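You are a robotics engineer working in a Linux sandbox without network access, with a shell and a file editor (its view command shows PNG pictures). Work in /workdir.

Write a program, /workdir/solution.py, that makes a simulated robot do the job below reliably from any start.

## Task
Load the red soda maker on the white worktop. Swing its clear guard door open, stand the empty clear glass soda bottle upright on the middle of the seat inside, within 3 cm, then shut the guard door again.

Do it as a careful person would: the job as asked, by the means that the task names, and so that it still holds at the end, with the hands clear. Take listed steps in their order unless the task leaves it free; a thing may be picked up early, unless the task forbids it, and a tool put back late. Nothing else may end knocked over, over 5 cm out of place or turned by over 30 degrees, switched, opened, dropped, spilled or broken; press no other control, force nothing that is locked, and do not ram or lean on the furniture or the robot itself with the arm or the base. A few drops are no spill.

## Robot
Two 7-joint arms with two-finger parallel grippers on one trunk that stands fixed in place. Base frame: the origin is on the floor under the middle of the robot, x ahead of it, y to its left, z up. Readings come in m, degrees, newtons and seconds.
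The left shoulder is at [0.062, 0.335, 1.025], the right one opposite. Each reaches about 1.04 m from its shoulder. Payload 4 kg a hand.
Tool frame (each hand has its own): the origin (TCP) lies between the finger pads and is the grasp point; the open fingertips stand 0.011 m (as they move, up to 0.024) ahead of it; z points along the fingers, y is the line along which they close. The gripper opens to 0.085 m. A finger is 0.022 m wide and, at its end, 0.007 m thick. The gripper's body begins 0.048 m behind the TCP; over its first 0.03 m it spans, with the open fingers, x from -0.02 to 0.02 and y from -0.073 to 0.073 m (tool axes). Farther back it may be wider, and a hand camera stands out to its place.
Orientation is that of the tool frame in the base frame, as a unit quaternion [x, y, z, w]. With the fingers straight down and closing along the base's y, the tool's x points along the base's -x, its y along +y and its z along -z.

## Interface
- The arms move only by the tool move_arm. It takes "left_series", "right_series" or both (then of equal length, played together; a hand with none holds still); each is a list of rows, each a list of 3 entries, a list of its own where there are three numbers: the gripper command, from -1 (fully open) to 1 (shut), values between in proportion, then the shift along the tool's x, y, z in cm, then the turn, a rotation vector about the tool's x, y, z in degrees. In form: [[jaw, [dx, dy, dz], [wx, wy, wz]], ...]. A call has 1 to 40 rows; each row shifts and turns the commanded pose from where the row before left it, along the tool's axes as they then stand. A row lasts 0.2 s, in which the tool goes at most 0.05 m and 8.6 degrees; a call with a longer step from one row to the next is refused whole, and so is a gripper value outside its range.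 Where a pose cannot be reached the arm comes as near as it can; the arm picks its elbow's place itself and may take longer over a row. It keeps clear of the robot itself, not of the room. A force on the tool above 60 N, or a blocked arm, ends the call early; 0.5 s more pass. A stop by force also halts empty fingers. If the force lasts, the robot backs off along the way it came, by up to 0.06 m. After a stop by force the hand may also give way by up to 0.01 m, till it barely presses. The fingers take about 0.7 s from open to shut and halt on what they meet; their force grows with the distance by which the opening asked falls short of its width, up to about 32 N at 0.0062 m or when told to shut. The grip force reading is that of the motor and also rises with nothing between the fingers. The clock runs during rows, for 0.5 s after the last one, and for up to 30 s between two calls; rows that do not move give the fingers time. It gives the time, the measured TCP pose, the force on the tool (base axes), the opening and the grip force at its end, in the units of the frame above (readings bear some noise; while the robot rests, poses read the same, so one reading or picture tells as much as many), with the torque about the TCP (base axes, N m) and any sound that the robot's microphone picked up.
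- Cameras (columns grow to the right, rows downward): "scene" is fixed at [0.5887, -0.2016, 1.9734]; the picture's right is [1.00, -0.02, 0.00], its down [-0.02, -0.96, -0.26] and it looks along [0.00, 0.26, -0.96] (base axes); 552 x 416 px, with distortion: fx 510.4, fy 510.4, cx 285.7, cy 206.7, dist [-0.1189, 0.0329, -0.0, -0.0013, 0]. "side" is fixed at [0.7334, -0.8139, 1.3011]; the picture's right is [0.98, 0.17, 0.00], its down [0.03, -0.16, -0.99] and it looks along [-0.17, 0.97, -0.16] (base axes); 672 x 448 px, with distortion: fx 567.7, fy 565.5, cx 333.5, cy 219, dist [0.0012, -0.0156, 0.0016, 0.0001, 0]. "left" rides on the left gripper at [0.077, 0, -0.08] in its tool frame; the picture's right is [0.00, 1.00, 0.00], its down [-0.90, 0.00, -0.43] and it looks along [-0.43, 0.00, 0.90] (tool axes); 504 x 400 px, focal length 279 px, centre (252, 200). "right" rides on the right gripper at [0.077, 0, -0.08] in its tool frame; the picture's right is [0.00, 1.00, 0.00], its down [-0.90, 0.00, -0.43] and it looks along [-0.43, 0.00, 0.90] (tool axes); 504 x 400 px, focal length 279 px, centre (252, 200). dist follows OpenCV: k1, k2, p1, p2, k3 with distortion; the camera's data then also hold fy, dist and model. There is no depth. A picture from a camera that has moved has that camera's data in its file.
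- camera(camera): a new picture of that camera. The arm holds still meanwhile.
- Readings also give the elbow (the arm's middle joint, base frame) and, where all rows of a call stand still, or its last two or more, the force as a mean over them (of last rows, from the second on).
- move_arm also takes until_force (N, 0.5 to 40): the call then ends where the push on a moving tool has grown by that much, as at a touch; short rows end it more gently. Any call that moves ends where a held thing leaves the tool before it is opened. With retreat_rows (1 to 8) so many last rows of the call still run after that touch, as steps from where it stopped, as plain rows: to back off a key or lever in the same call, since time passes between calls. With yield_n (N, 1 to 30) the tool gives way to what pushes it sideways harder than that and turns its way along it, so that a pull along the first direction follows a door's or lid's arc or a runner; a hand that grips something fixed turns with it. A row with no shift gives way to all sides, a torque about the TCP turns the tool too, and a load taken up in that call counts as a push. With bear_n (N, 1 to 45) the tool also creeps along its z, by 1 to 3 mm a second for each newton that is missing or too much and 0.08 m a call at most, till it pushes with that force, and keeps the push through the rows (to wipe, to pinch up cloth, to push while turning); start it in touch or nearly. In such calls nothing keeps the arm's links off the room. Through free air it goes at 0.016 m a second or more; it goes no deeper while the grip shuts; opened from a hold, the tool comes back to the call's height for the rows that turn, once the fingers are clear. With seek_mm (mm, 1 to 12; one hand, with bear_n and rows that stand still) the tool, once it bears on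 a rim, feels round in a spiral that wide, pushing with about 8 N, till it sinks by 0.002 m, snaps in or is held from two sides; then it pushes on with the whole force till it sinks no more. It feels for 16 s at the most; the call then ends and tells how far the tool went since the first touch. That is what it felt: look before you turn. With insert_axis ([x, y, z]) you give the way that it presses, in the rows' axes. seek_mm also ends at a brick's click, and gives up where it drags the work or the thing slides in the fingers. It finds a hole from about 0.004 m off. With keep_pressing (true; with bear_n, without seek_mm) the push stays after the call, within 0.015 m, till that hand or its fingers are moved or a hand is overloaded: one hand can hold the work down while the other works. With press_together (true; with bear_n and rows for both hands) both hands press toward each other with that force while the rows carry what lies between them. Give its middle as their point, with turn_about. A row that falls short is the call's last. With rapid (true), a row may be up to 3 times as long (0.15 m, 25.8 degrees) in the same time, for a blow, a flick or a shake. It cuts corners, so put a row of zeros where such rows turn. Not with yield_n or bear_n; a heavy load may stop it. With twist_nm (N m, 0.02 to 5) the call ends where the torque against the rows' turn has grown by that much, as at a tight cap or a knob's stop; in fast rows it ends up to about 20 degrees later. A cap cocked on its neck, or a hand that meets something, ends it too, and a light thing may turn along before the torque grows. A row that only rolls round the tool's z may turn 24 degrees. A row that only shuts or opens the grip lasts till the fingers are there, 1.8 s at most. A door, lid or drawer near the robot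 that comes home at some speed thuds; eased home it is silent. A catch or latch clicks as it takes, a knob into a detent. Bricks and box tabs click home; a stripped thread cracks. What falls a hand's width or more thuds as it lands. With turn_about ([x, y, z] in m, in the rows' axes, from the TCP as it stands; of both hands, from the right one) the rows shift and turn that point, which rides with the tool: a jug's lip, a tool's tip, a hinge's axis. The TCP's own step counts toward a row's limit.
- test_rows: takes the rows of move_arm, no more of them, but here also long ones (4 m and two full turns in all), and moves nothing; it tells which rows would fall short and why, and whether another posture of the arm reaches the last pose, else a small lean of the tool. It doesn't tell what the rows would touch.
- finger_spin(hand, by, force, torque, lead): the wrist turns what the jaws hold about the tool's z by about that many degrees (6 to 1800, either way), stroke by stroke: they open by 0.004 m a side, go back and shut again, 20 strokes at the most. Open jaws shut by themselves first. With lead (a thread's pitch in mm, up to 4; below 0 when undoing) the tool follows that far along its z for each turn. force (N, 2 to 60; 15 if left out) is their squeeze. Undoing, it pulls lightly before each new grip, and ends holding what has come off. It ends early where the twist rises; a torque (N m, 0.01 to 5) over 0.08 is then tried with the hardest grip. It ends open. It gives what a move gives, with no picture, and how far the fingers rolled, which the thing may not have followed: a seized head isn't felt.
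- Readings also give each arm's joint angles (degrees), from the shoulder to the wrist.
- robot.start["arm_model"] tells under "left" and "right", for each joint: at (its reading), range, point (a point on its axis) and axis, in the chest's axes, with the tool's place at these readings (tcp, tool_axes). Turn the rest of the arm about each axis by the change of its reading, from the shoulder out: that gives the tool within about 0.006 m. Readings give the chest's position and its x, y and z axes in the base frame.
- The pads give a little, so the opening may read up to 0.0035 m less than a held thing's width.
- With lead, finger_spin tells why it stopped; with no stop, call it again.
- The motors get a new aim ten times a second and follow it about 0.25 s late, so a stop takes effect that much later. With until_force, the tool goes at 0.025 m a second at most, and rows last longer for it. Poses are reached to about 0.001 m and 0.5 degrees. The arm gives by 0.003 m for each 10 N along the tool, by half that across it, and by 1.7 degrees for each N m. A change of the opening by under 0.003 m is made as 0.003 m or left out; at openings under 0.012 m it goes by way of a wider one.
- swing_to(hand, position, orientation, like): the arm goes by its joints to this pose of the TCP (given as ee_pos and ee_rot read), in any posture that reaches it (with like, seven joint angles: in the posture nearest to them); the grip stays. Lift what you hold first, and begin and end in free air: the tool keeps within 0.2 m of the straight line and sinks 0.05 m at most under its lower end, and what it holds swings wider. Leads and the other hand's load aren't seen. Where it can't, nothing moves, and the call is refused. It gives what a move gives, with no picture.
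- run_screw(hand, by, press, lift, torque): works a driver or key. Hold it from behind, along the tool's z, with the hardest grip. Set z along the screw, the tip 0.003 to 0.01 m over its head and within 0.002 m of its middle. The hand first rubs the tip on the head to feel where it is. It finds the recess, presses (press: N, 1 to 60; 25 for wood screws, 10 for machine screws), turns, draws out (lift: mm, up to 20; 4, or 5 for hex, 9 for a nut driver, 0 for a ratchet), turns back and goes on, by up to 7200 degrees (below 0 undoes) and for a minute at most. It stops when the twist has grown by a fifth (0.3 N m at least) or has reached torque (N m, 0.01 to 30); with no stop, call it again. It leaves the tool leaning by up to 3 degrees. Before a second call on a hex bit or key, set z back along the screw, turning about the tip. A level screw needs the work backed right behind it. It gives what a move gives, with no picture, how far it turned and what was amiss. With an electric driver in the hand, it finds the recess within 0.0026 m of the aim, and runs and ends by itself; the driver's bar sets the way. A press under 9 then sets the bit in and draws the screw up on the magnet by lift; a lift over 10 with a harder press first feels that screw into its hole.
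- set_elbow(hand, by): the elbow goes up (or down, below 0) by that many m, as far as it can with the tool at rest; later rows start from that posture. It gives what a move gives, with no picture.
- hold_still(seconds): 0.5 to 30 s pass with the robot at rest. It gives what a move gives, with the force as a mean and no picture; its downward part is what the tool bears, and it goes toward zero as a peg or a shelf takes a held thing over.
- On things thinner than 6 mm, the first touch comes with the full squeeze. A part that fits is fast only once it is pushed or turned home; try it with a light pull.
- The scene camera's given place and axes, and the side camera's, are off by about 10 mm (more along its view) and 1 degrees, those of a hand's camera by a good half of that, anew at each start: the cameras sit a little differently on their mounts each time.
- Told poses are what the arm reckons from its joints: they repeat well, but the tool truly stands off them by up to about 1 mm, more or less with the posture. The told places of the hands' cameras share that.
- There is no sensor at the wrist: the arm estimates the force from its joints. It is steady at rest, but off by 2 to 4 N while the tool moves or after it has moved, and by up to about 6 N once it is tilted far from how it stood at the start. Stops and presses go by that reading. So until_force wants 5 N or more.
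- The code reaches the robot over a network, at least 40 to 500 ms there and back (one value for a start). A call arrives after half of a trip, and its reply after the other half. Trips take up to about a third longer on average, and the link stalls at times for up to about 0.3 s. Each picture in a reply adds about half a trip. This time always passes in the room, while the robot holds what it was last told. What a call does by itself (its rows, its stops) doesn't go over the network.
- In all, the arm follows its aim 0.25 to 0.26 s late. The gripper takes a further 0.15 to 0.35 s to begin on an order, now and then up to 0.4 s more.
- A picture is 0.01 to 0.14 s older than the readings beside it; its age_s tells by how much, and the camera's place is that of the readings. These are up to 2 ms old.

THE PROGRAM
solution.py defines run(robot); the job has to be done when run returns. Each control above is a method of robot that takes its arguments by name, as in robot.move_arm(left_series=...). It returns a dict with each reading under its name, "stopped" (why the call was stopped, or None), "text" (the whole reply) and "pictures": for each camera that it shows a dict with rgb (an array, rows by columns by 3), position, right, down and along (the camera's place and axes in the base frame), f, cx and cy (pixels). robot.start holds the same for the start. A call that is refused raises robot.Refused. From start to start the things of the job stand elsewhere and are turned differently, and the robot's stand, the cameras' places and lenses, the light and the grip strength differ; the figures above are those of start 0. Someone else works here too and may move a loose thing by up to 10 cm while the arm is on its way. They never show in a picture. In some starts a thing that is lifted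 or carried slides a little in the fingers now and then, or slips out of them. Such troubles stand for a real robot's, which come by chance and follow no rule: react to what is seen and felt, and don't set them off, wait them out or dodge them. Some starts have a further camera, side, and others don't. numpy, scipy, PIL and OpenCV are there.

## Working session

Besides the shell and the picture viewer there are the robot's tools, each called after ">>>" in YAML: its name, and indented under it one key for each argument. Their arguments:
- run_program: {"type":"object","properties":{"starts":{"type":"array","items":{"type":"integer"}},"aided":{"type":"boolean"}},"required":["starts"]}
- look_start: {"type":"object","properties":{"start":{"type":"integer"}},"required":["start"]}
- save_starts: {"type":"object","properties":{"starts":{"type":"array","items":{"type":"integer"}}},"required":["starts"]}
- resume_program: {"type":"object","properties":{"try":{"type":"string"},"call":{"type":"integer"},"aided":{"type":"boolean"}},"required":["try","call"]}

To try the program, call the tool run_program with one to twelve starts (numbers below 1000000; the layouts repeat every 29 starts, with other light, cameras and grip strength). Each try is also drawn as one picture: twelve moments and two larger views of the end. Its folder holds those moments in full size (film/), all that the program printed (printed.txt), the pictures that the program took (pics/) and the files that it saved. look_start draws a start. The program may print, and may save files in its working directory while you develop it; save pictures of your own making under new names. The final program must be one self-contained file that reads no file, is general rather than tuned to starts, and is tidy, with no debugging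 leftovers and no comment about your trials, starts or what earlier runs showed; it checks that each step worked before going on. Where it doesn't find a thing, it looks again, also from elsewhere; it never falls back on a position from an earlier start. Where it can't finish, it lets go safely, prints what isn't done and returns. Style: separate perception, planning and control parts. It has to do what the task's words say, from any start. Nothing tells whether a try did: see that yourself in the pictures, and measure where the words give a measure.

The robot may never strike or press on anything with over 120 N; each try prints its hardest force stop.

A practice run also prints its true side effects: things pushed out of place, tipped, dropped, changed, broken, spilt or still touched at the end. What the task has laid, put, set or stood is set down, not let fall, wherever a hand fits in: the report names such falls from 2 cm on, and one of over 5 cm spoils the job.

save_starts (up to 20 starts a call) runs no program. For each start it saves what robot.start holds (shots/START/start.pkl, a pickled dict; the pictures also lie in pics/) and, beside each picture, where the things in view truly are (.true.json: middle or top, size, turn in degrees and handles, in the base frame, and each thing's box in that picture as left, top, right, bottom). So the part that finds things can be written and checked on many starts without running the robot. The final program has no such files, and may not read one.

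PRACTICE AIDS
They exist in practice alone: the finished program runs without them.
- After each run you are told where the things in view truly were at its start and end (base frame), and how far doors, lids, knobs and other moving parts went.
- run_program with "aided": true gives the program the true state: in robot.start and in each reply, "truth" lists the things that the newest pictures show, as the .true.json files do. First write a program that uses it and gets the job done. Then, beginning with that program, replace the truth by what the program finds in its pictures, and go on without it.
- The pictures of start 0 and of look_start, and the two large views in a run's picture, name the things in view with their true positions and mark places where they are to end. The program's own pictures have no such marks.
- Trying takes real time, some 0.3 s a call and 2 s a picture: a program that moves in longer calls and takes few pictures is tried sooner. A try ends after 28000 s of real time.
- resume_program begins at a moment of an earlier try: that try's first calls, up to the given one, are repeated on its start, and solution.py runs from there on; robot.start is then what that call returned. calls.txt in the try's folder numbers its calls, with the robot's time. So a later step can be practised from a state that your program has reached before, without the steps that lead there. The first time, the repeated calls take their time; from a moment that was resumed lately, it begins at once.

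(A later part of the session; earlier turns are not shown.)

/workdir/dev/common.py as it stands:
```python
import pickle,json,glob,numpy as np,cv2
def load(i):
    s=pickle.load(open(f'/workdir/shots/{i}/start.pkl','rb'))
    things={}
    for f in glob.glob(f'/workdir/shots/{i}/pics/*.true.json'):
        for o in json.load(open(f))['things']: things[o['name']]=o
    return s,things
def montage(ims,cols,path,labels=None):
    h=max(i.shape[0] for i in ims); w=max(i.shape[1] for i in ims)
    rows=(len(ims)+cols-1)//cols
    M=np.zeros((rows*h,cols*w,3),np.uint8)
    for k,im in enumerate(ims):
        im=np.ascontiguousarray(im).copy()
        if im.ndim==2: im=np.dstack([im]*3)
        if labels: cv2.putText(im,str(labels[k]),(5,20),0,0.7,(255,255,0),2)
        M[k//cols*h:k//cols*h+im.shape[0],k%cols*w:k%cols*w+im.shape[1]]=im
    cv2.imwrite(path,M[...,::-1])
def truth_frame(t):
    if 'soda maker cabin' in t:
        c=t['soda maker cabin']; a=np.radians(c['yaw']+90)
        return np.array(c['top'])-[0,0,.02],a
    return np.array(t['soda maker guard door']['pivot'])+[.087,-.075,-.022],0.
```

```bash
cd /workdir/dev; cat p3_planning.py
```

```text
# ------------------------------------------------------------------ planning

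WIDE_GAP, NARROW_GAP, RELEASE_GAP, HANDLE_GAP = 0.085, 0.048, 0.043, 0.032
NECK_GRIP_HEIGHT = 0.238
NECK_AHEAD = 0.014        # the knuckles are wider than the cabin, so the neck goes near the fingertips
HANDLE_AHEAD = 0.008
DOOR_OPEN, DOOR_OPEN_ENOUGH = 105 * DEGREE, 92 * DEGREE
CARRY_HEIGHT = SEAT_HEIGHT + 0.016    # low, yet over the seat's edge should the bottle slide a little
DOORWAY = np.array([-0.155, -0.0025, 0.0])
SEAT_SPOT = np.array([-0.015, -0.0025, SEAT_HEIGHT])
UNDER_THE_TUBE = np.array([(-0.028, -0.0025, CARRY_HEIGHT), (-0.028, -0.0025, SEAT_HEIGHT + 0.005),
                           SEAT_SPOT + 0.005 * UP])
SEAT_FRONT = np.array([-0.028, -0.0025, SEAT_HEIGHT])
LOOKOUTS = (0.22, -0.10, 0.06, -0.20, 0.30)


@dataclass(frozen=True)
class Block:
    """An upright box, with its sides grown by a radius, to be cleared by a margin."""
    frame: Pose
    half: np.ndarray
    radius: float
    margin: float

    def distance(self, points):
        over = np.abs(self.frame.inward(points)) - self.half
        x, y, z = over[..., 0], over[..., 1], over[..., 2]
        flat = np.hypot(np.maximum(x, 0), np.maximum(y, 0)) + np.minimum(np.maximum(x, y), 0) - self.radius
        return np.hypot(np.maximum(flat, 0), np.maximum(z, 0)) + np.minimum(np.maximum(flat, z), 0) - self.margin


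def boxes(frame, solids):
    return [Block(frame @ BASE.moved(np.add(lo, hi) / 2), np.subtract(hi, lo) / 2, 0.0, margin)
            for lo, hi, margin in solids]


def cylinder(foot, radius, height, margin):
    return Block(BASE.moved(foot + height / 2 * UP), height / 2 * UP, radius, margin)


def clearances(blocks, centres, radii):
    """For each set of spheres, its least distance from each block."""
    return np.stack([(block.distance(centres) - radii).min(-1) for block in blocks], -1)


def room_blocks(scene):
    cabin = [(lo, hi, 0.0) for lo, hi, _ in CABIN_BOXES]
    glasses = [cylinder(scene.maker.outward(g.foot), g.radius, g.height, 0.005) for g in scene.glasses]
    return boxes(scene.maker, (*FITTINGS, *cabin)) + glasses


def door_blocks(scene, angle):
    return boxes(scene.maker @ door_frame(angle), DOOR_SOLIDS)


def bottle_blocks(scene, foot):
    if foot is None:
        return []
    return [cylinder(scene.maker.outward(foot), radius, height, 0.0)
            for radius, height in ((BOTTLE_RADIUS, 0.19), (0.026, 0.212), (NECK_RADIUS - 0.002, BOTTLE_HEIGHT))]


def transit_blocks(scene):
    return room_blocks(scene) + door_blocks(scene, scene.door) + boxes(scene.maker, [LOOSE_THINGS_LAYER])


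def glassware_clearance(blocks, feet, radius):
    """Least distance from the blocks of a bottle or glass that stands or hangs with its foot at these places."""
    centres = np.asarray(feet)[..., None, :] + np.outer((0.05, 0.10, 0.155), UP)
    return clearances(blocks, centres, radius).min(-1)


def sweep_clearance(scene, feet, radius, angles):
    """Least distance of glassware from the door on its way through these angles."""
    blocks = [block for angle in angles for block in door_blocks(scene, angle)]
    return glassware_clearance(blocks, scene.maker.outward(feet), radius)


def tool_pose(point, yaw, pitch, ahead=0.0):
    """The hand, camera on top, dipped by the pitch and with the point so far ahead of its TCP."""
    c, s = np.cos(pitch), np.sin(pitch)
    return Pose(np.asarray(point), about_z(yaw) @ [[s, 0, c], [0, -1, 0], [c, 0, -s]]).backed(ahead)


def interpolate(poses, step, turn):
    """The poses with more between them, none farther from the last than step and turn."""
    dense = [poses[0]]
    for a, b in zip(poses, poses[1:]):
        spin = Rotation.from_matrix(a.rot.T @ b.rot).as_rotvec()
        parts = np.linspace(0, 1, 1 + int(np.ceil(max(norm(b.pos - a.pos) / step, norm(spin) / turn, 1))))[1:]
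        dense += [Pose(a.pos + part * (b.pos - a.pos), a.rot @ turned)
                  for part, turned in zip(parts, Rotation.from_rotvec(np.outer(parts, spin)).as_matrix())]
    return dense


@dataclass(frozen=True)
class Leg:
    """A stretch of the tool's way, with the opening of the fingers and what it must not touch."""
    poses: list
    gap: float
    blocks: list

    def hand_clearances(self):
        spheres = hand_spheres(self.gap)
        centres = np.array([pose.outward(spheres[:, :3]) for pose in interpolate(self.poses, 0.02, 8 * DEGREE)])
        return clearances(self.blocks, centres, spheres[:, 3]).min(0)


def off_handle(pose):
    return [pose, pose.backed(0.055), pose.backed(0.11, 0.015)]


@dataclass(frozen=True)
class DoorMove:
    """Take the handle and swing the door; the bar turns between the pads on the way."""
    end: float
    first_yaw: float
    last_yaw: float
    pitch: float

    def legs(self, scene):
        count = 2 + int(abs(self.end - scene.door) / (5 * DEGREE))
        angles, yaws = np.linspace((scene.door, self.first_yaw), (self.end, self.last_yaw), count).T
        arc = [scene.maker @ tool_pose(door_frame(angle).outward(HANDLE), yaw, self.pitch, HANDLE_AHEAD)
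               for angle, yaw in zip(angles, yaws)]
        blocks = room_blocks(scene) + bottle_blocks(scene, scene.bottle)
        return (Leg([arc[0].backed(0.13, 0.01), arc[0].backed(0.055), arc[0]], HANDLE_GAP,
                    blocks + door_blocks(scene, scene.door)[:1]),
                Leg(arc, 0.01, blocks),
                Leg(off_handle(arc[-1]), HANDLE_GAP, blocks + door_blocks(scene, self.end)[:1]))


def neck_pose(scene, foot, yaw, pitch):
    return scene.maker @ tool_pose(foot + NECK_GRIP_HEIGHT * UP, yaw, pitch, NECK_AHEAD)


def foot_under(scene, pose):
    """Where the foot is of a bottle that hangs in the hand at this pose as it was taken."""
    return scene.maker.inward(pose.backed(-NECK_AHEAD).pos) - NECK_GRIP_HEIGHT * UP


def off_neck(scene, pose):
    foot = foot_under(scene, pose)
    return [pose, pose.backed(0.05), pose.backed(0.19 if on_seat(foot) or over_seat_edge(foot) else 0.09, 0.05)]


@dataclass(frozen=True)
class BottleMove:
    """Take the bottle by its neck and carry it to the goal; each stop is a place of its foot and the hand's yaw."""
    stops: tuple
    goal: np.ndarray
    first_yaw: float
    pitch: float
    gap: float

    def legs(self, scene):
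        grip = neck_pose(scene, scene.bottle, self.first_yaw, self.pitch)
        lifted = grip.moved((self.stops[0][0][2] - scene.bottle[2]) * UP)
        carry = [neck_pose(scene, foot, yaw, self.pitch) for foot, yaw in self.stops]
        down = neck_pose(scene, self.goal, self.stops[-1][1], self.pitch)
        blocks = room_blocks(scene) + door_blocks(scene, scene.door)
        reach = [grip.backed(0.10, 0.08), grip.backed(0.025, 0.045), grip]
        return (Leg(off_neck(scene, grip)[::-1] if on_seat(scene.bottle) else reach, self.gap,
                    blocks + bottle_blocks(scene, scene.bottle)),
                Leg([grip, lifted, *carry, down], 2 * NECK_RADIUS, blocks),
                Leg(off_neck(scene, down), RELEASE_GAP, blocks))


@dataclass(frozen=True)
class Stay:
    """Wait at one pose."""
    pose: Pose

    def legs(self, scene):
        return (Leg([self.pose], WIDE_GAP, transit_blocks(scene)),)


def worktop_grid(step, inset):
    axes = [np.arange(lo + inset, hi - inset, step) for lo, hi in WORKTOP_AREA.T]
    return np.array([(x, y, 0.0) for x, y in product(*axes)])


def carrying_blocks(scene):
    body = (PLATE_BOX[0], (*PLATE_BOX[1][:2], 0.56), 0.0)
    glasses = [cylinder(scene.maker.outward(g.foot), g.radius, g.height, 0.0) for g in scene.glasses]
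    return boxes(scene.maker, (body, *FITTINGS[1:])) + door_blocks(scene, scene.door) + glasses


def bottle_way(scene, end):
    """The places by which the bottle's foot gets to the end: low and round the glasses, or else over them."""
    start, blocks = scene.bottle, carrying_blocks(scene)
    vias = np.vstack([(start + end) / 2, worktop_grid(0.02, 0.03)])
    tracks = np.concatenate([np.linspace(start, vias, 16), np.linspace(vias, end, 16)])
    spare = glassware_clearance(blocks, scene.maker.outward(tracks), BOTTLE_RADIUS)
    cost = np.sum(norm(np.diff(tracks, axis=0)) * (1 + 100 * np.maximum(0.03 - spare[1:], 0)), 0)
    cost[spare.min(0) < min(0.008, spare[0, 0] - 0.001, spare[-1, 0] - 0.001)] = np.inf
    if np.isfinite(cost.min()):
        return vias[np.argmin(cost)] + CARRY_HEIGHT * UP, end + CARRY_HEIGHT * UP
    height = max([glass.height for glass in scene.glasses], default=0) + CARRY_HEIGHT
    return end + height * UP, end + CARRY_HEIGHT * UP


def bottle_moves(scene, way, straight_in, goal, last_yaws, pitches):
    """Ways to carry the bottle; the hand turns along the way, and no more once it goes straight in."""
    gone = np.cumsum(norm(np.diff([scene.bottle, *way], axis=0)[:, :2]) + 1e-6)
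    for first, last, pitch, gap in product(range(-75, 76, 15), last_yaws, pitches, (WIDE_GAP, NARROW_GAP)):
        yaws = np.r_[np.interp(gone, (0, gone[-1]), (first, last)), np.full(len(straight_in), last)] * DEGREE
        cost = 0.004 * abs(first - last) + 0.05 * (pitch - 10) + 40 * (WIDE_GAP - gap)
        yield cost, BottleMove(tuple(zip([*way, *straight_in], yaws)), goal, first * DEGREE, pitch * DEGREE, gap)


def loading_moves(scene):
    if on_seat(scene.bottle):
        return [(0.0, BottleMove(((UNDER_THE_TUBE[-1], 0.0),), SEAT_SPOT, 0.0, 10 * DEGREE, RELEASE_GAP))]
    return bottle_moves(scene, bottle_way(scene, DOORWAY), UNDER_THE_TUBE, SEAT_SPOT, (0,), (10, 16))


def clearing_moves(scene):
    """Ways to stand the bottle on a free spot, away from the door's swing and the worktop's edges."""
    spots = worktop_grid(0.02, 0.09)
    spare = np.minimum(sweep_clearance(scene, spots, BOTTLE_RADIUS, np.linspace(scene.door, DOOR_OPEN, 15)),
                       glassware_clearance(carrying_blocks(scene), scene.maker.outward(spots), BOTTLE_RADIUS))
    cost = 10 * np.maximum(0.06 - spare, 0) + norm(spots - DOORWAY) + 0.3 * norm(spots - scene.bottle) + spots[:, 1]
    spot = spots[np.argmin(cost)]
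    return bottle_moves(scene, bottle_way(scene, spot), (), spot, (-30, 0, 30), (10, 16, 40))


def door_moves(scene, end):
    """Ways to swing the door, with the hand never too far from square to it."""
    def yaws(angle):
        return [slant * DEGREE - angle for slant in range(-40, 71, 10)]

    for first, last, pitch in product(yaws(scene.door), yaws(end), (25, 35)):
        slant = max(abs(first + scene.door), abs(last + end))
        if max(abs(first), abs(last), abs(first - last)) < 75 * DEGREE:
            cost = slant + 0.5 * abs(first - last) + 0.03 * (pitch - 25)
            yield cost, DoorMove(end, first, last, pitch * DEGREE)


def resting_moves(scene, hand):
    """Poses near the shoulder, out of the other arm's way, from which the camera sees the work."""
    side = 1 if hand == "left" else -1
    for x, y, z in product((0.33, 0.25, 0.40), (0.36, 0.28, 0.44), (1.40, 1.47)):
        point = np.array([x, side * y, z])
        way = scene.maker.outward((-0.15, 0, 0)) - point
        cost = 10 * norm(point - (0.33, side * 0.36, 1.40))
        yield cost, Stay(tool_pose(point, np.arctan2(way[1], way[0]), 20 * DEGREE))


def lookout_moves(scene, spot):
    """Poses over this spot along the worktop's front edge, from which the camera looks steeply down."""
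    for shift, yaw in product(product((0, -0.06), (0, -0.06, 0.06), (0, -0.05)), (0, -25, 25, -50, 50)):
        tool = tool_pose(np.zeros(3), yaw * DEGREE, 46 * DEGREE)
        eye = np.add((-0.45, spot, 0.58), shift)
        yield 15 * norm(shift) + 0.04 * abs(yaw), Stay(scene.maker @ tool.moved(eye - (tool @ HAND_CAMERA).pos))


def glance_pose(pose):
    """A pose near this one, a little higher, from which the camera sees farther ahead."""
    raised = Pose(pose.pos + 0.03 * UP, Rotation.from_rotvec((0, -15 * DEGREE, 0)).as_matrix() @ pose.rot)
    return raised if raised.rot[2, 2] < -0.4 else pose


class Kinematics:
    """One arm's joints and links; all methods take many postures at once."""
    LINKS = np.array([(1, 3, 0.45, 0.050), (1, 3, 0.62, 0.050), (1, 3, 0.80, 0.050), (1, 3, 1.00, 0.062),
                      (3, 5, 0.25, 0.050), (3, 5, 0.50, 0.048), (3, 5, 0.75, 0.048), (3, 5, 1.00, 0.060)])
    UNTWISTED = np.radians([100, 75, 100, 180, 125, 180, 180])

    def __init__(self, start, hand):
        model = start["arm_model"][hand]
        chest = Pose(np.array(start["chest position"]), np.array(start["chest axes"]).T)
        self.zero, self.limits = np.radians(model["at"]), np.radians(model["range"]).T
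        self.points = chest.outward([*model["point"], model["tcp"]])
        axes = np.array(model["axis"]) @ chest.rot.T
        self.axes = axes / norm(axes)[:, None]
        self.skews = np.array([np.cross(np.eye(3), axis) for axis in self.axes])
        self.tool = Rotation.from_matrix(chest.rot @ np.array(model["tool_axes"]).T).as_matrix()
        self.pedestal = cylinder(self.points[1] - 0.28 * UP, 0.055, 0.34, 0.02)

    def forward(self, q):
        """The joints' places with the TCP last, the joints' axes, and the tool's axes."""
        angles = (q - self.zero)[:, :, None, None]
        turns = np.eye(3) + np.sin(angles) * self.skews + (1 - np.cos(angles)) * (self.skews @ self.skews)
        rot, places, axes = np.tile(np.eye(3), (len(q), 1, 1)), [np.tile(self.points[0], (len(q), 1))], []
        for i, link in enumerate(np.diff(self.points, axis=0)):
            axes.append(rot @ self.axes[i])
            rot = rot @ turns[:, i]
            places.append(places[-1] + rot @ link)
        return np.stack(places, 1), np.stack(axes, 1), rot @ self.tool

    def pose(self, q):
        places, _, rot = self.forward(q[None])
        return Pose(places[0, -1], rot[0])

    def solve(self, q, pose, steps, damping):
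        """Postures that reach the pose with the least motion, what they miss it by, and their dexterity."""
        for _ in range(steps):
            places, axes, rot = self.forward(q)
            spin = Rotation.from_matrix(pose.rot @ rot.transpose(0, 2, 1)).as_rotvec()
            error = np.hstack([pose.pos - places[:, -1], spin])
            jacobian = np.concatenate([np.cross(axes, places[:, -1:] - places[:, :-1]), axes], 2)
            gram = jacobian.transpose(0, 2, 1) @ jacobian
            step = (jacobian @ np.linalg.solve(gram + damping ** 2 * np.eye(6), error[..., None]))[..., 0]
            q = q + step / np.maximum(1, 2 * np.abs(step).max(1, keepdims=True))
        return q, norm(error), np.sqrt(np.abs(np.linalg.eigvalsh(gram)[:, 0]))

    def slack(self, q):
        return np.minimum(q - self.limits[0], self.limits[1] - q).min(-1)

    def postures(self, pose, near, rng):
        """Distinct postures that reach the pose, some of them sought near the given one."""
        seeds = np.vstack([rng.normal(near, 0.4, (100, 7)), rng.uniform(-2, 2, (200, 7))])
        q, miss, _ = self.solve(seeds, pose, 25, 0.03)
        q = (q + np.pi) % (2 * np.pi) - np.pi
        q = q[(miss < 2e-3) & (self.slack(q) > 8 * DEGREE) & np.all(np.abs(q) < self.UNTWISTED, 1)]
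        return q[np.unique(np.round(q / (20 * DEGREE)), axis=0, return_index=True)[1]]

    def link_spheres(self, q):
        places = self.forward(q)[0]
        a, b = places[:, self.LINKS[:, 0].astype(int)], places[:, self.LINKS[:, 1].astype(int)]
        return a + self.LINKS[:, 2:3] * (b - a), self.LINKS[:, 3]

    def spheres(self, q, gap):
        places, _, rot = self.forward(q)
        (centres, radii), hand = self.link_spheres(q), hand_spheres(gap)
        hand_centres = places[:, -1:] + hand[:, :3] @ rot.transpose(0, 2, 1)
        return np.hstack([centres, hand_centres]), np.concatenate([radii, hand[:, 3]])

    def clearance(self, q, gap, blocks):
        """Least distance of the whole arm from the blocks and from itself."""
        centres, radii = self.spheres(q, gap)
        folded = norm(centres[:, :3, None] - centres[:, None, 8:]) - radii[:3, None] - radii[8:] - 0.02
        return np.minimum(clearances([*blocks, self.pedestal], centres, radii).min(-1), folded.min((1, 2)))

    def blocks(self, q):
        """The arm as an obstacle for the other one."""
        centres, radii = self.spheres(q[None], WIDE_GAP)
        spheres = [*zip(centres[0, radii > 0.035], radii[radii > 0.035]), (self.pose(q).backed(0.03).pos, 0.075)]
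        return [self.pedestal] + [cylinder(centre - radius * UP, radius, 2 * radius, 0.03) for centre, radius in spheres]


@dataclass(frozen=True)
class Plan:
    cost: float
    hand: str
    move: object
    posture: np.ndarray


class Planner:
    """Chooses arm, posture and way; its postures are those that the arms now have."""
    TOUCH = -0.003
    EASY = np.radians([10, -15, 0, 90, -30, 50, 40])
    JOINT_COSTS = np.array([1.2, 1.5, 0.5, 0.3, 0.3, 0.2, 0.2])

    def __init__(self, start):
        self.arms = {hand: Kinematics(start, hand) for hand in HANDS}
        self.rng = np.random.default_rng(0)

    def robot_blocks(self, hand, postures):
        other = other_hand(hand)
        return boxes(BASE, TRUNK_SOLIDS) + self.arms[other].blocks(postures[other])

    def hand_cost(self, legs):
        spare = np.concatenate([leg.hand_clearances() for leg in legs])
        return np.inf if spare.min() < self.TOUCH else np.sum(np.maximum(1 - spare / 0.025, 0) ** 2)

    def arm_costs(self, hand, q, legs, robot):
        """What it costs to follow the legs from each of these postures."""
        arm, strain = self.arms[hand], np.zeros(len(q))
        for leg in legs:
            poses = interpolate(leg.poses, 0.03, 8 * DEGREE)
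            track, miss, dexterity = [], [], []
            for pose in poses:
                q, missed, dexterous = arm.solve(q, pose, 3, 0.005)
                track.append(q), miss.append(missed), dexterity.append(dexterous)
            track = np.concatenate(track)
            room = clearances(leg.blocks, *arm.link_spheres(track)).min(-1)
            shares = (room / 0.05, arm.clearance(track, leg.gap, robot) / 0.04,
                      (arm.slack(track) - 5 * DEGREE) / (20 * DEGREE),
                      (np.concatenate(dexterity) - 0.02) / 0.08, (np.abs(track[:, 5]) + 15 * DEGREE) / (40 * DEGREE))
            shares = np.reshape(shares, (len(shares), len(poses), -1)).min(1)
            strain = np.maximum(strain, 4 * np.sum(np.maximum(1 - shares, 0) ** 2, 0))
            strain[(shares.min(0) < 0) | (np.max(miss, 0) > 3e-3)] = np.inf
        return strain

    def plans(self, scene, moves, postures, hands=HANDS):
        """Workable plans among the moves, the best first."""
        rated = [(cost + self.hand_cost(legs), move, legs) for cost, move in moves for legs in [move.legs(scene)]]
        plans = []
        for cost, move, legs in sorted(rated, key=lambda entry: entry[0]):
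            if cost + 0.8 >= min([plan.cost for plan in plans], default=np.inf):
                break
            for hand in hands:
                q = self.arms[hand].postures(legs[0].poses[0], postures[hand], self.rng)
                if len(q):
                    costs = cost + self.arm_costs(hand, q, legs, self.robot_blocks(hand, postures))
                    costs += norm(self.JOINT_COSTS * (q - self.EASY)) + 0.1 * norm(q - postures[hand])
                    plans += [Plan(costs[i], hand, move, q[i]) for i in np.argsort(costs)[:3] if np.isfinite(costs[i])]
        return sorted(plans, key=lambda plan: plan.cost)

    def transit(self, hand, goal, blocks, postures):
        """Postures between which the arm gets to the goal in straight joint motions, or None."""
        arm, start = self.arms[hand], postures[hand]
        blocks = blocks + self.robot_blocks(hand, postures)
        ends = arm.clearance(np.array([start, goal]), WIDE_GAP, blocks) - 0.004

        def free(a, b, steps=16):
            tracks = np.linspace(a, b, steps)
            wanted = np.minimum(ends[0] + 0.03 * norm(tracks - start), ends[1] + 0.03 * norm(tracks - goal))
            spare = arm.clearance(tracks.reshape(-1, 7), WIDE_GAP, blocks).reshape(wanted.shape)
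            return np.all(spare > np.minimum(wanted, 0.025), 0)

        if free(start[None], goal, 32)[0]:
            return [start, goal]
        for spread in (0.15, 0.3, 0.6):
            vias = np.linspace(start, goal, 200) + spread * self.rng.normal(size=(200, 7))
            vias = vias[(arm.slack(vias) > 5 * DEGREE) & free(vias, vias, 1)]
            firsts, lasts = np.vstack([start, vias[free(start, vias)]]), np.vstack([goal, vias[free(vias, goal)]])
            lengths = norm(firsts - start)[:, None] + norm(firsts[:, None] - lasts) + norm(lasts - goal)
            for batch in np.array_split(np.argsort(lengths, None)[:400], 8):
                i, j = np.unravel_index(batch, lengths.shape)
                if len(batch) and len(works := np.flatnonzero(free(firsts[i], lasts[j], 24))):
                    return [start, firsts[i[works[0]]], lasts[j[works[0]]], goal]
        return None
```

```bash
cd /workdir/dev; cat p4_control.py p5_job.py d_log.py
```

```text
# ------------------------------------------------------------------ control

class Body:
    """The robot's controls, with the latest readings."""
    MAX_ROWS = 40
    STILL = [0.0, 0.0, 0.0]

    def __init__(self, robot):
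        self.robot, self.reading = robot, robot.start
        self.jaws = {hand: self.jaw_for(self.gap(hand)) for hand in HANDS}
        self.clicked = False

    @staticmethod
    def jaw_for(gap):
        return float(np.clip(1 - 2 * gap / WIDE_GAP, -1, 1))

    def gap(self, hand):
        return self.reading[f"{hand}_finger_gap"]

    def pose(self, hand):
        turn = Rotation.from_quat(self.reading[f"{hand}_ee_rot"])
        return Pose(np.array(self.reading[f"{hand}_ee_pos"]), turn.as_matrix())

    def postures(self):
        return {hand: np.radians(self.reading[f"{hand}_joint angles"]) for hand in HANDS}

    def grips(self, hand, width):
        return self.jaws[hand] == 1 and abs(self.gap(hand) - width) < 0.004

    def view(self, camera):
        picture = self.robot.camera(camera=camera)["pictures"][camera]
        return View(camera, picture, self.gap(camera) if camera in HANDS else None)

    def views(self):
        return [self.view(camera) for camera in self.robot.start["pictures"]]

    def command(self, control, **arguments):
        try:
            self.reading = getattr(self.robot, control)(**arguments)
        except self.robot.Refused as refusal:
            raise NoWay(f"the robot refused a move ({refusal})") from None
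        self.clicked |= "click" in str(self.reading.get("heard"))

    def rows(self, hand, poses):
        return [[self.jaws[hand], (100 * step.pos).tolist(), Rotation.from_matrix(step.rot).as_rotvec(True).tolist()]
                for a, b in zip(poses, poses[1:]) for step in [a.inverse() @ b]]

    def can_follow(self, hand, poses):
        reply = self.robot.test_rows(**{f"{hand}_series": self.rows(hand, [self.pose(hand), *poses])})
        return f"{hand} hand would fall short" not in reply

    def feel_along(self, hand, poses, speed, force=None):
        """Move through the poses; tells whether the hand got to the last without being stopped."""
        rows = self.rows(hand, interpolate([self.pose(hand), *poses], 0.2 * speed, 6 * DEGREE))
        guard = {"until_force": force} if force else {}
        for first in range(0, len(rows), self.MAX_ROWS):
            self.command("move_arm", **{f"{hand}_series": rows[first:first + self.MAX_ROWS]}, **guard)
            if self.reading["stopped"]:
                return False
            if any(key.startswith(f"{hand} hand out of reach") for key in self.reading):
                raise Trouble(f"the {hand} arm fell short")
        return True

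    def follow(self, hand, poses, speed=0.08, force=None):
        if not self.feel_along(hand, poses, speed, force):
            raise Trouble(f"the {hand} arm was stopped ({self.reading['stopped']})")

    def set_gap(self, hand, gap):
        self.jaws[hand] = self.jaw_for(gap)
        self.command("move_arm", **{f"{hand}_series": [[self.jaws[hand], self.STILL, self.STILL]] * 3})

    def grip(self, hand, width, thing):
        self.set_gap(hand, 0.0)
        if not self.grips(hand, width):
            raise Trouble(f"the fingers missed {thing}")

    def swing(self, hand, arm, route, piece=45 * DEGREE):
        """Go through the postures in pieces so short that the robot's own way cannot stray from them."""
        for a, b in zip(route, route[1:]):
            postures = np.linspace(a, b, 1 + int(np.ceil(np.abs(b - a).max() / piece)))
            for last, q in zip(postures, postures[1:]):
                pose = arm.pose(q)
                try:
                    self.command("swing_to", hand=hand, position=pose.pos.tolist(), like=np.degrees(q).tolist(),
                                 orientation=Rotation.from_matrix(pose.rot).as_quat().tolist())
                except NoWay:
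                    if piece < 20 * DEGREE:
                        raise
                    self.swing(hand, arm, [last, q], piece / 3)
                if self.reading["stopped"]:
                    raise Trouble(f"the {hand} arm was stopped ({self.reading['stopped']})")


# ------------------------------------------------------------------ the job

class Job:
    """Looks, does the next step that is still to be done, and looks again."""
    ROUNDS = 20
    HANDLE_WIDTH, NECK_WIDTH = 0.010, 2 * NECK_RADIUS
    DOOR_SHUT = 3.5 * DEGREE
    SEATED_WITHIN = 0.024
    MOST_SLIDE, MOST_LEAN = 0.011, 6 * DEGREE

    def __init__(self, robot):
        self.body, self.sight, self.planner = Body(robot), Sight(), Planner(robot.start)
        self.rests = {}
        self.door_latched = True

    @property
    def scene(self):
        return self.sight.scene

    def run(self):
        for _ in range(self.ROUNDS):
            try:
                self.survey()
                step = self.next_step()
                if step is None:
                    return
                step()
            except Trouble as trouble:
                print(f"Looking again: {trouble}.")
        print(f"Not done: {' and '.join(self.still_to_do())}.")

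    def next_step(self):
        if self.bottle_seated():
            return None if self.door_shut() else self.shut_door
        if self.scene.door > DOOR_OPEN_ENOUGH:
            return self.load_bottle
        return self.clear_bottle if self.bottle_in_swing(DOOR_OPEN, 0.02) else self.open_door

    def still_to_do(self):
        if self.scene is None:
            return ["the soda maker was not found"]
        checks = ((self.bottle_seated(), "the bottle is not on the seat"), (self.door_shut(), "the door is not shut"))
        return [text for done, text in checks if not done] or ["the end was not checked"]

    def door_shut(self):
        return self.door_latched and self.scene.door < self.DOOR_SHUT

    def bottle_seated(self):
        return self.scene.bottle is not None and norm(self.scene.bottle - SEAT_HEIGHT * UP) < self.SEATED_WITHIN

    def bottle_in_swing(self, end, margin):
        angles = np.linspace(self.scene.door, end, 22)
        return sweep_clearance(self.scene, self.scene.bottle, BOTTLE_RADIUS, angles) < margin

    # Looking

    def survey(self):
        if self.scene is None:
            self.find_maker()
        first = len(self.rests) < len(HANDS)
        self.park()
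        views = self.body.views()
        if first:
            self.sight.find_maker(views)
        self.sight.find_door(views)
        if not on_seat(self.scene.bottle):
            self.look_over_worktop()

    def find_maker(self):
        if not self.sight.find_maker(self.body.views()):
            for hand in HANDS:
                self.body.follow(hand, [glance_pose(self.body.pose(hand))], 0.025, 10)
            raise Trouble("the soda maker is not in sight")

    def look_over_worktop(self):
        """Look down from one lookout after another till the bottle is found; else it may stand in the cabin."""
        views = []
        for spot in LOOKOUTS:
            try:
                hand, _ = self.begin(lookout_moves(self.scene, spot))
            except NoWay:
                continue
            views.append(self.look(hand))
            if len(views) > 1 and self.sight.find_glassware(views):
                return
        if self.scene.bottle is None:
            if self.scene.door < DOOR_OPEN_ENOUGH:
                raise Trouble("the bottle is not in sight")
            self.sight.expect_bottle(SEAT_FRONT)

    def look(self, hand):
        view = self.body.view(hand)
        self.sight.track([view])
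        return view

    # Getting about

    def travel(self, hand, posture):
        route = self.planner.transit(hand, posture, transit_blocks(self.scene), self.body.postures())
        if route is None:
            raise NoWay(f"the {hand} arm has no free way")
        self.body.swing(hand, self.planner.arms[hand], route)

    def begin(self, moves, hands=HANDS):
        """Bring an arm to the start of the best move that it can follow to the end."""
        for plan in self.planner.plans(self.scene, moves, {**self.body.postures(), **self.rests}, hands)[:8]:
            print("DEV plan", plan.hand, type(plan.move).__name__, np.round(np.degrees(plan.posture)), round(plan.cost, 2), [round(np.degrees(v)) for k, v in plan.move.__dict__.items() if "yaw" in k or k == "pitch"])
            self.send_to_rest(other_hand(plan.hand))
            try:
                self.travel(plan.hand, plan.posture)
            except NoWay:
                continue
            if self.body.can_follow(plan.hand, [pose for leg in plan.move.legs(self.scene) for pose in leg.poses]):
                return plan.hand, plan.move
        raise NoWay("no arm finds a way")

    def park(self):
        """Have both arms wait out of the way, with their cameras on the work."""
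        for hand in HANDS:
            self.send_to_rest(hand)
            if hand not in self.rests:
                here = self.body.pose(hand)
                lift = self.scene.maker.pos[2] + BOTTLE_HEIGHT + 0.08 - here.pos[2]
                if lift > 0.01:
                    self.body.follow(hand, [here.moved(lift * UP)])
                self.begin(resting_moves(self.scene, hand), [hand])
                self.rests[hand] = self.body.postures()[hand]

    def send_to_rest(self, hand):
        rest = self.rests.get(hand)
        if rest is not None and norm(self.planner.arms[hand].pose(rest).pos - self.body.pose(hand).pos) > 0.01:
            self.travel(hand, rest)

    def approach(self, hand, move, check):
        """Go up to the thing in two stretches, checking before and after each; go back if anything is amiss."""
        passed = []
        try:
            self.body.set_gap(hand, move.legs(self.scene)[0].gap)
            for stop, speed, force in ((1, 0.08, None), (2, 0.025, 10)):
                check(self.look(hand))
                passed.insert(0, self.body.pose(hand))
                self.body.follow(hand, [move.legs(self.scene)[0].poses[stop]], speed, force)
            check(self.look(hand))
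        except Trouble:
            self.body.follow(hand, passed, 0.05)
            self.body.set_gap(hand, WIDE_GAP)
            raise

    # The door

    def open_door(self):
        for end in np.linspace(DOOR_OPEN, DOOR_OPEN_ENOUGH, 5)[:-1]:
            angles = np.linspace(self.scene.door, end, 22)
            if all(sweep_clearance(self.scene, glass.foot, glass.radius, angles) > 0 for glass in self.scene.glasses):
                return self.swing_door(end)
        raise Trouble("a glass stands in the door's way")

    def shut_door(self):
        self.swing_door(0.0)

    def swing_door(self, end):
        def check_swing(view):
            if end > 0 and self.sight.spot_bottle(view, surely=True) and self.bottle_in_swing(end, 0.01):
                raise Trouble("the bottle stands in the door's way")

        hand, move = self.begin(door_moves(self.scene, end))
        self.approach(hand, move, check_swing)
        try:
            self.body.grip(hand, self.HANDLE_WIDTH, "the handle")
            self.lead_handle(hand, move.legs(self.scene)[1].poses, end)
        finally:
            self.body.set_gap(hand, HANDLE_GAP)
            self.body.follow(hand, off_handle(self.body.pose(hand))[1:], 0.06)
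            self.body.set_gap(hand, WIDE_GAP)

    def lead_handle(self, hand, arc, end):
        """Take the handle along its arc, gently at both ends; a door that shuts with no click is pressed home."""
        self.door_latched = self.body.clicked = False
        for poses, speed in ((arc[:3], 0.03), (arc[3:-2], 0.06), (arc[-2:], 0.02)):
            self.body.follow(hand, poses, speed)
        if not self.body.grips(hand, self.HANDLE_WIDTH):
            raise Trouble("the handle slipped from the fingers")
        if end == 0 and not self.body.clicked:
            self.body.feel_along(hand, [arc[-1].moved(0.015 * self.scene.maker.rot[:, 0])], 0.008, 40)
        self.door_latched = end == 0
        self.sight.expect_door(end)

    # The bottle

    def clear_bottle(self):
        self.move_bottle(*self.begin(clearing_moves(self.scene)))

    def load_bottle(self):
        try:
            start = self.begin(loading_moves(self.scene))
        except NoWay:
            if on_seat(self.scene.bottle):
                raise
            start = self.begin(clearing_moves(self.scene))
        self.move_bottle(*start)

    def move_bottle(self, hand, move):
        planned = self.scene.bottle

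        def check_bottle(view):
            too_far_to_see = on_seat(planned) and self.scene.maker.inward(view.tool.pos)[0] < DOORWAY[0]
            if not too_far_to_see and not self.sight.spot_bottle(view):
                self.sight.expect_bottle(None)
                raise Trouble("the bottle is not where it was")
            if norm(self.scene.bottle - planned) > 0.015:
                raise Trouble("the bottle stands elsewhere")

        self.approach(hand, move, check_bottle)
        try:
            self.body.grip(hand, self.NECK_WIDTH, "the bottle's neck")
            self.carry(hand, move)
        finally:
            self.set_down(hand)
            self.leave_bottle(hand)

    def carry(self, hand, move):
        """Take the bottle from stop to stop, and see at each how it hangs; the hand rises by what it has slid."""
        at_first, slide = self.sight.mouth_in_hand(self.body.view(hand)), 0.0
        if at_first is None:
            raise Trouble("the bottle does not stand right between the fingers")
        for stop in range(1, len(move.stops) + 2):
            last, pose = (pose.moved(slide * UP) for pose in move.legs(self.scene)[1].poses[stop - 1:stop + 1])
            inside = on_seat(foot_under(self.scene, pose))
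            self.body.follow(hand, [last, pose], *((0.025, 10) if inside else (0.06,)))
            mouth = self.sight.mouth_in_hand(self.look(hand), at_first)
            if mouth is None or not self.body.grips(hand, self.NECK_WIDTH):
                raise Trouble("the bottle has slipped")
            slide = at_first[2] - mouth[2]
            if abs(mouth[3]) > self.MOST_LEAN or (slide > self.MOST_SLIDE and not inside):
                raise Trouble("the bottle has slid in the fingers")

    def set_down(self, hand):
        """Lower the bottle till it stands, though not on the seat's edge, and let go."""
        foot = foot_under(self.scene, self.body.pose(hand))
        if self.body.grips(hand, self.NECK_WIDTH):
            if over_seat_edge(foot):
                back = (DOORWAY[0] - foot[0]) * self.scene.maker.rot[:, 0]
                self.body.feel_along(hand, [self.body.pose(hand).moved(back)], 0.025)
                foot = foot_under(self.scene, self.body.pose(hand))
            drop = foot[2] - SEAT_HEIGHT * on_seat(foot) + 0.003
            self.body.feel_along(hand, [self.body.pose(hand).moved(-drop * UP)], 0.012, 10)
        self.body.set_gap(hand, RELEASE_GAP)
        self.sight.expect_bottle(np.r_[foot[:2], SEAT_HEIGHT * on_seat(foot)])

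    def leave_bottle(self, hand):
        """Draw the open hand back, and on the way see where the bottle has come to stand."""
        here = self.body.pose(hand)
        _, clear, away = off_neck(self.scene, here)
        self.body.follow(hand, [clear], 0.04)
        if not self.sight.spot_bottle(self.look(hand)):
            self.sight.expect_bottle(None)
        self.body.follow(hand, [away])
        self.body.set_gap(hand, WIDE_GAP)


def run(robot):
    Job(robot).run()


import pickle as _pickle, time as _time
TRUTH = {}
class _Logged:
    def __init__(s, robot):
        s.r = robot; s.start = robot.start; s.Refused = robot.Refused; s.last = robot.start; s.n = 0
        s.f = open('log.pkl', 'wb'); s.note(robot.start)
        for c, p in robot.start.get('pictures', {}).items(): s.keep(c, p)
    def note(s, r):
        if isinstance(r.get('truth'), list):
            for t in r['truth']: TRUTH[t['name']] = t
    def keep(s, c, p):
        _pickle.dump((s.n, c, p, {k: v for k, v in s.last.items() if k not in ('pictures', 'truth', 'text')}, dict(TRUTH)), s.f); s.f.flush()
    def __getattr__(s, name):
        def call(**k):
            s.n += 1
            r = getattr(s.r, name)(**k); s.note(r)
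            if name == 'camera': s.keep(k['camera'], r['pictures'][k['camera']])
            elif name != 'test_rows':
                s.last = r; h = k.get('hand') or ('left' if 'left_series' in k else 'right')
                extra = [(a, b) for a, b in r.items() if not a.startswith(('left_', 'right_', 'chest', 'truth', 'text', 'time', 'stopped', 'pictures')) and 'joints allow' not in a]
                b = [t for t in (r.get('truth') or []) if isinstance(t, dict) and t['name'] == 'soda bottle']; extra += [(t['centre'], t['tilt']) for t in b]
                dq = np.round(np.abs(np.subtract(r[h + '_joint angles'], k['like'])).max(), 1) if 'like' in k else ''
                print('#', s.n, name[:5], h[0], 't%.0f' % r['time'], r[h + '_ee_pos'], np.round(r[h + '_joint angles']).astype(int).tolist(), dq, 'F', r[h + '_wrist_force'], 'gap', r[h + '_finger_gap'], r['stopped'] or '', extra or '', file=s.g, flush=True)
            return r
        return call
    g = open('moves.txt', 'w')
_run = run
def run(robot):
    t = _time.process_time(); _run(_Logged(robot)); print('DEV cpu', round(_time.process_time() - t))
_dev = open('dev.txt', 'w'); _print = print
np.set_printoptions(suppress=True, linewidth=200)
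def print(*a, **k):
    if 'file' in k: return _print(*a, **k)
    _print(*a, file=_dev, flush=True)
    if not str(a[0]).startswith('DEV'): _print(*a)
```

```bash
cd /workdir/runs; ls; ls 017*; for d in $(ls -d 017*/* 2>/dev/null | head -20); do echo $d; done
```

```text
003_start3
004_start0
005_start13
006_start13
007_start13
008_start0
008_start3
009_start28
009_start34
009_start35
009_start38
009_start41
009_start45
009_start46
009_start48
009_start51
009_start54
010_start41
011_start28
012_start46
013_start41
014_start46
015_start57
015_start61
015_start64
015_start65
015_start67
015_start68
015_start74
015_start75
015_start77
015_start80
015_start82
015_start83
016_start0
016_start3
016_start41
016_start6
017_start102
017_start103
017_start104
017_start106
017_start108
017_start109
017_start112
017_start115
017_start102:
calls.txt
dev.txt
film
film.png
log.pkl
moves.txt
pics
printed.txt
solution.py

017_start103:
calls.txt
dev.txt
film
film.png
log.pkl
moves.txt
pics
printed.txt
solution.py

017_start104:
calls.txt
dev.txt
film
film.png
log.pkl
moves.txt
pics
printed.txt
solution.py

017_start106:
calls.txt
dev.txt
film
film.png
log.pkl
moves.txt
pics
printed.txt
solution.py

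017_start108:
calls.txt
dev.txt
film
film.png
log.pkl
moves.txt
pics
printed.txt
solution.py

017_start109:
calls.txt
dev.txt
film
film.png
log.pkl
moves.txt
pics
printed.txt
solution.py

017_start112:
calls.txt
dev.txt
film
film.png
log.pkl
moves.txt
pics
printed.txt
solution.py

017_start115:
calls.txt
dev.txt
film
film.png
log.pkl
moves.txt
pics
printed.txt
solution.py
017_start102/calls.txt
017_start102/dev.txt
017_start102/film
017_start102/film.png
017_start102/log.pkl
017_start102/moves.txt
017_start102/pics
017_start102/printed.txt
017_start102/solution.py
017_start103/calls.txt
017_start103/dev.txt
017_start103/film
017_start103/film.png
017_start103/log.pkl
017_start103/moves.txt
017_start103/pics
017_start103/printed.txt
017_start103/solution.py
017_start104/calls.txt
017_start104/dev.txt
```

```bash
cd /workdir/dev; cat tload.py geo.py sub.py; cat t18.py
```

```text
import sys,time,os
from geo import *
for f in ('p0_head','p1_shapes','p2a','p2b','p2c'):
    if os.path.exists(f+'.py'): exec(open(f+'.py').read())
np.set_printoptions(precision=3,suppress=True,linewidth=200)
def mkview(c,p,l):
    if c in HANDS: v=View(c,p,l[c+'_finger_gap'])
    else: v=View(c,p)
    return v
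def true_maker(t):
    if 'soda maker cabin' in t or abs(t['soda maker guard door']['pivot'][1])<.3:
        o,a=truth_frame(t); return Pose(o,about_z(a))
    return Pose(np.array([.6825,.6825,.91]),about_z(np.pi/4))
def batches(folder):
    out=[]; last=None
    for n,c,p,l,t in runlog(folder):
        if l['time']!=last: out.append([]); last=l['time']
        v=mkview(c,p,l); v.n=n; v.truth=t; v.reading=l; out[-1].append(v)
    return out
from common import *
from scipy.spatial.transform import Rotation as Rot
def proj(p,X,m=np.zeros(6)):
    R=np.array([p['right'],p['down'],p['along']]); c=(np.asarray(X)-p['position'])@R.T
    c=Rot.from_rotvec(m[3:]).apply(c-m[:3])
    u=c[...,:2]/c[...,2:]
    if 'dist' in p:
        k1,k2,p1,p2,k3=p['dist']; x,y=u[...,0],u[...,1]; r2=x*x+y*y; f=1+k1*r2+k2*r2**2+k3*r2**3
        u=np.stack([x*f+2*p1*x*y+p2*(r2+2*x*x),y*f+p1*(r2+2*y*y)+2*p2*x*y],-1)
    return u*[p['f'],p.get('fy',p['f'])]+[p['cx'],p['cy']]
def crop(im,x0,y0,x1,y1,k,gamma=0.7,grid=20):
    c=cv2.resize(im[y0:y1,x0:x1],None,fx=k,fy=k,interpolation=cv2.INTER_CUBIC)
    c=(255*(c/255.)**gamma).astype(np.uint8)
    if grid:
        for x in range(-(-x0//grid)*grid,x1,grid):
            X=int((x-x0+.5)*k); cv2.line(c,(X,0),(X,8),(0,255,0)); cv2.putText(c,str(x),(X-10,20),0,.35,(0,255,0))
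        for y in range(-(-y0//grid)*grid,y1,grid):
            Y=int((y-y0+.5)*k); cv2.line(c,(0,Y),(8,Y),(0,255,0)); cv2.putText(c,str(y),(10,Y+4),0,.35,(0,255,0))
    return c
def logs(run):
    L=[]
    for f in glob.glob(f'/workdir/runs/{run}*/log_*.pkl'): L+=pickle.load(open(f,'rb'))
    return {(n,c):(p,l) for n,c,p,l in L}
def back(p,uv,axis,val,o=(0.915,0,0)):
    d=np.array(p['right'])*(uv[0]-p['cx'])/p['f']+np.array(p['down'])*(uv[1]-p['cy'])/p['f']+p['along']
    c=np.array(p['position'])-o
    return c+d*(val-c[axis])/d[axis]
def runlog(folder):
    out=[]
    with open(folder+'/log.pkl','rb') as f:
        while True:
            try: out.append(pickle.load(f))
            except EOFError: return out
def sub(f,a,b,n=1):
    s=open(f).read(); assert s.count(a)==n,(f,a,s.count(a)); open(f,'w').write(s.replace(a,b))
def between(f,a,b,new):
    s=open(f).read(); i=s.index(a); j=s.index(b,i) if b else len(s); open(f,'w').write(s[:i]+new+s[j:])
exec(open('tload.py').read())
import io,contextlib
def err(F,m):
    M=F.maker; return np.r_[m.inward(M.pos)*1000,np.degrees(np.arctan2(*(m.rot.T@M.rot)[[1,0],0]))].round(1)
def quiet(f,*a):
    with contextlib.redirect_stdout(io.StringIO()) as o: r=f(*a)
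    return r,o.getvalue()
for f in sorted(glob.glob('/workdir/runs/'+sys.argv[1]))[int(sys.argv[2])::2]:
    B=batches(f); m=true_maker(B[0][0].truth); S=Sight(); quiet(S.find_maker,B[0]); quiet(S.find_maker,B[1]); print(f[14:],err(S.fit,m)); ref=None; line=''
    for b in B[2:]:
        t=b[-1].truth; door=t['soda maker guard door']['now']; bt=t['soda bottle']
        if bt['tilt']>25: break
        if all(v.tool is None or v.tool.pos[2]>1.38 for v in b) and len(b)>2:
            t0=time.time(); quiet(S.find_door,b); line+=f' D{np.degrees(S.scene.door)-door:.1f}({time.time()-t0:.0f}s)'; continue
        v=[v for v in b if v.tool is not None and v.tool.pos[2]<1.38][0]
        held=.028<v.gap<.039 and v.reading[v.name+'_gripper_force']>5
        if abs(np.degrees(S.scene.door)-door)>20: S.expect_door(np.radians(door))
        if held:
            t0=time.time(); h,o=quiet(S.mouth_in_hand,v,ref); sl=(v.reading[v.name+'_ee_pos'][2]-bt['centre'][2])*1000
            if h is None: line+=' [none]'; continue
            if ref is None: ref=h; sl0=sl; line+=f' [{o.split()[2]} {(h[:3]*1000).round(1)} {np.degrees(h[3]):.1f}]'
            else: line+=f' [{(ref[2]-h[2])*1000:.0f}/{sl-sl0:.0f} t{np.degrees(h[3]-ref[3]):.0f}/{bt["tilt"]}]'
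            continue
        ref=None; quiet(S.track,[v]); e=err(S.fit,m); line+=f' {v.name[0]}({e[0]:.0f},{e[1]:.0f},{e[2]:.0f},d{np.degrees(S.scene.door)-door:.1f})'
        foot=S.scene.maker.inward(bt['centre']); foot[2]=.02*(foot[0]>-.06)
        if norm(v.tool.pos-bt['centre']-.12*UP)<.16 and v.gap>.04:
            S.expect_bottle(foot); ok,o=quiet(S.spot_bottle,v); line+=f'B{o.split()[2]}{((S.scene.bottle-foot)[:2]*1000).round().astype(int) if ok else "X"}'
    print(line); print('   ',*[(S.fit.state[S.fit.slots[h]]*[1e3,1e3,1e3,57,57,57]).round(1) for h in HANDS],flush=True)
```

```bash
cd /workdir/runs; for s in 104 106; do echo == $s; grep -v 'DEV track' 017_start$s/dev.txt | cut -c1-170; done
```

```text
== 104
DEV maker 113 [152. 333. 380. 161. 182.] [0.9097 0.0049 0.9109 0.0071 0.0033] [array([-3.,  6.,  3.]), array([-2.,  7.,  2.])]
DEV plan left Stay [  3. -25.  43.  90. -51.  90.  71.] 0.74 []
DEV plan right Stay [  6. -26.  44.  90. -50.  89.  70.] 0.74 []
DEV maker 118 [300. 540. 613. 416. 264.] [ 0.9117 -0.0002  0.9104  0.0032  0.0029] [array([-3.,  6.,  3.]), array([-2.,  7.,  2.])]
DEV plan left Stay [ 21.  -7.  -7.  66.  19.  81. -25.] 0.73 []
DEV plan right Stay [ 24.   4. -30.  56.  36.  90. -44.] 1.11 []
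DEV bottle [-0.22   0.162  0.   ] 4.1 2.1
DEV glass [-0.331  0.222  0.   ] 6.9 2.4
DEV glass [-0.331  0.351  0.   ] 4.0 2.0
DEV plan left BottleMove [ 13.  -2. -23. 111. -92. -34.  80.] 1.29 [0, 16]
DEV mouth 0.95 [-0.22    0.1605  0.25  ]
DEV mouth 1.04 [-0.2221  0.1609  0.25  ]
DEV mouth 0.7 [-0.2214  0.1591  0.25  ]
DEV hold 0.58 [14.3  0.   9. ] 0.0
DEV mouth 0.36 [-0.223   0.1514  0.25  ]
Looking again: the left arm was stopped (stopped in row 5 (left hand): the held thing left the tool; the commanded pose is now the measured one).
DEV plan left Stay [ 13.  -7. -12.  66.  17.  81. -23.] 0.67 []
DEV plan right Stay [ 28.   5. -26.  56.  36.  90. -44.] 1.14 []
DEV bottle [-0.22   0.153  0.   ] 4.7 2.3
DEV glass [-0.331  0.219  0.   ] 5.6 2.8
DEV glass [-0.331  0.351  0.   ] 3.8 2.1
DEV plan left BottleMove [ 22.  -2. -15. 110. -92. -36.  81.] 1.27 [0, 16]
DEV mouth 0.81 [-0.2215  0.1515  0.25  ]
DEV mouth 0.75 [-0.2216  0.1534  0.25  ]
DEV mouth 0.8 [-0.2216  0.1526  0.25  ]
DEV hold 0.63 [13.7  0.2  9.2] 0.0
DEV hold 0.78 [13.7  0.2  9.6] 2.8
DEV hold 0.73 [13.7  0.1  9.7] 2.9
DEV hold 0.69 [13.7  0.1  9.7] 2.6
DEV mouth 0.89 [-0.21   -0.1501  0.25  ]
DEV plan left Stay [ 14.  -7. -12.  66.  17.  81. -23.] 0.68 []
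DEV plan right Stay [ 28.   5. -27.  55.  36.  90. -44.] 1.14 []
DEV bottle [-0.208 -0.15   0.   ] 4.8 2.3
DEV glass [-0.334  0.219  0.   ] 6.0 3.0
DEV glass [-0.334  0.351  0.   ] 2.9 2.0
DEV plan left DoorMove [23. 20. -5. 66. -2. 39.  4.] 3.89 [-30, -35, 35]
DEV mouth 1.05 [-0.208  -0.1485  0.25  ]
DEV mouth 0.85 [-0.208  -0.1482  0.25  ]
DEV mouth 0.14 [-0.1149 -0.0461  0.25  ]
DEV plan left Stay [ 14.  -7. -12.  66.  17.  81. -23.] 0.68 []
DEV plan right Stay [ 26.   5. -30.  55.  37.  90. -44.] 1.14 []
DEV bottle [-0.208 -0.15   0.   ] 5.0 2.2
DEV glass [-0.334  0.219  0.   ] 6.4 2.1
DEV glass [-0.334  0.351  0.   ] 3.7 2.6
DEV plan right BottleMove [ 21.   2. -18. 115. -72. -41.  60.] 4.89 [0, 10]
DEV mouth 1.11 [-0.208 -0.15   0.25 ]
DEV mouth 1.12 [-0.2083 -0.15    0.25  ]
DEV mouth 0.79 [-0.2077 -0.1481  0.25  ]
DEV hold 0.66 [15.6  0.8  8.8] 0.0
DEV hold 0.66 [15.6 -0.4  8.5] 1.4
DEV hold 0.8 [15.6 -0.   8.7] 2.1
DEV hold 0.71 [15.6 -0.1  8.6] 2.2
DEV hold 0.82 [15.6 -0.   8.7] 2.1
DEV hold 0.85 [15.6 -0.2  8.7] 2.5
DEV hold 0.8 [15.6  0.1  8.8] 1.6
DEV mouth 0.56 [-0.0133 -0.001   0.27  ]
DEV plan left DoorMove [  7.   4.  12.  87. -44.  50.  56.] 3.34 [-35, 0, 35]
DEV cpu 41
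== 106
DEV maker 56 [210. 308. 379. 388. 284.] [ 0.9202  0.0111  0.9093  0.0253 -0.0009] [array([-2., -1.,  5.]), array([ 0., -7., -4.])]
DEV plan left Stay [  2. -26.  42.  91. -51.  89.  70.] 0.75 []
DEV plan right Stay [  3. -25.  43.  90. -51.  90.  71.] 0.74 []
DEV maker 83 [349. 497. 543. 548. 218.] [0.9212 0.0017 0.9106 0.0285 0.0031] [array([-2., -1.,  5.]), array([ 0., -7., -4.])]
DEV plan left Stay [ 11.  -6. -17.  65.  19.  81. -26.] 0.71 []
DEV plan right Stay [ 25.   4. -26.  57.  34.  88. -41.] 1.09 []
DEV bottle [-0.124 -0.159  0.   ] 4.1 3.1
DEV glass [-0.292  0.063  0.   ] 7.9 2.2
DEV glass [-0.289  0.192  0.   ] 7.7 2.0
DEV plan left DoorMove [21. 21. -9. 65.  3. 39.  1.] 3.91 [-31, -35, 35]
DEV mouth 0.93 [-0.1225 -0.156   0.25  ]
DEV mouth 0.97 [-0.1226 -0.1565  0.25  ]
DEV mouth 0.97 [-0.1221 -0.1565  0.25  ]
DEV plan left Stay [ 15.  -7. -12.  66.  18.  81. -24.] 0.69 []
DEV plan right Stay [ 24.   5. -30.  56.  36.  89. -43.] 1.12 []
DEV bottle [-0.121 -0.159  0.   ] 4.3 2.7
DEV glass [-0.289  0.06   0.   ] 8.0 2.5
DEV glass [-0.289  0.189  0.   ] 7.0 2.3
DEV plan right BottleMove [ 12.  12. -19. 105. -64. -34.  58.] 5.0 [0, 10]
DEV mouth 1.08 [-0.121  -0.1605  0.25  ]
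DEV mouth 1.07 [-0.1215 -0.1587  0.25  ]
DEV mouth 0.9 [-0.121  -0.1585  0.25  ]
DEV hold 0.9 [12.7 -0.1  8.5] 0.0
DEV hold 0.9 [12.7 -0.2  8.5] 0.8
DEV hold 0.83 [12.7 -0.2  8.4] 0.8
DEV hold 0.69 [12.7 -0.1  8.3] 1.0
DEV hold 0.63 [12.7 -0.   8.3] 1.4
DEV hold 0.65 [12.7 -0.1  8.3] 1.4
DEV hold 0.64 [12.7 -0.1  8.3] 1.4
DEV mouth 0.9 [-0.0144  0.0009  0.27  ]
DEV plan left DoorMove [  4.   5.  11.  86. -45.  51.  58.] 3.76 [-36, 0, 35]
DEV cpu 22
```

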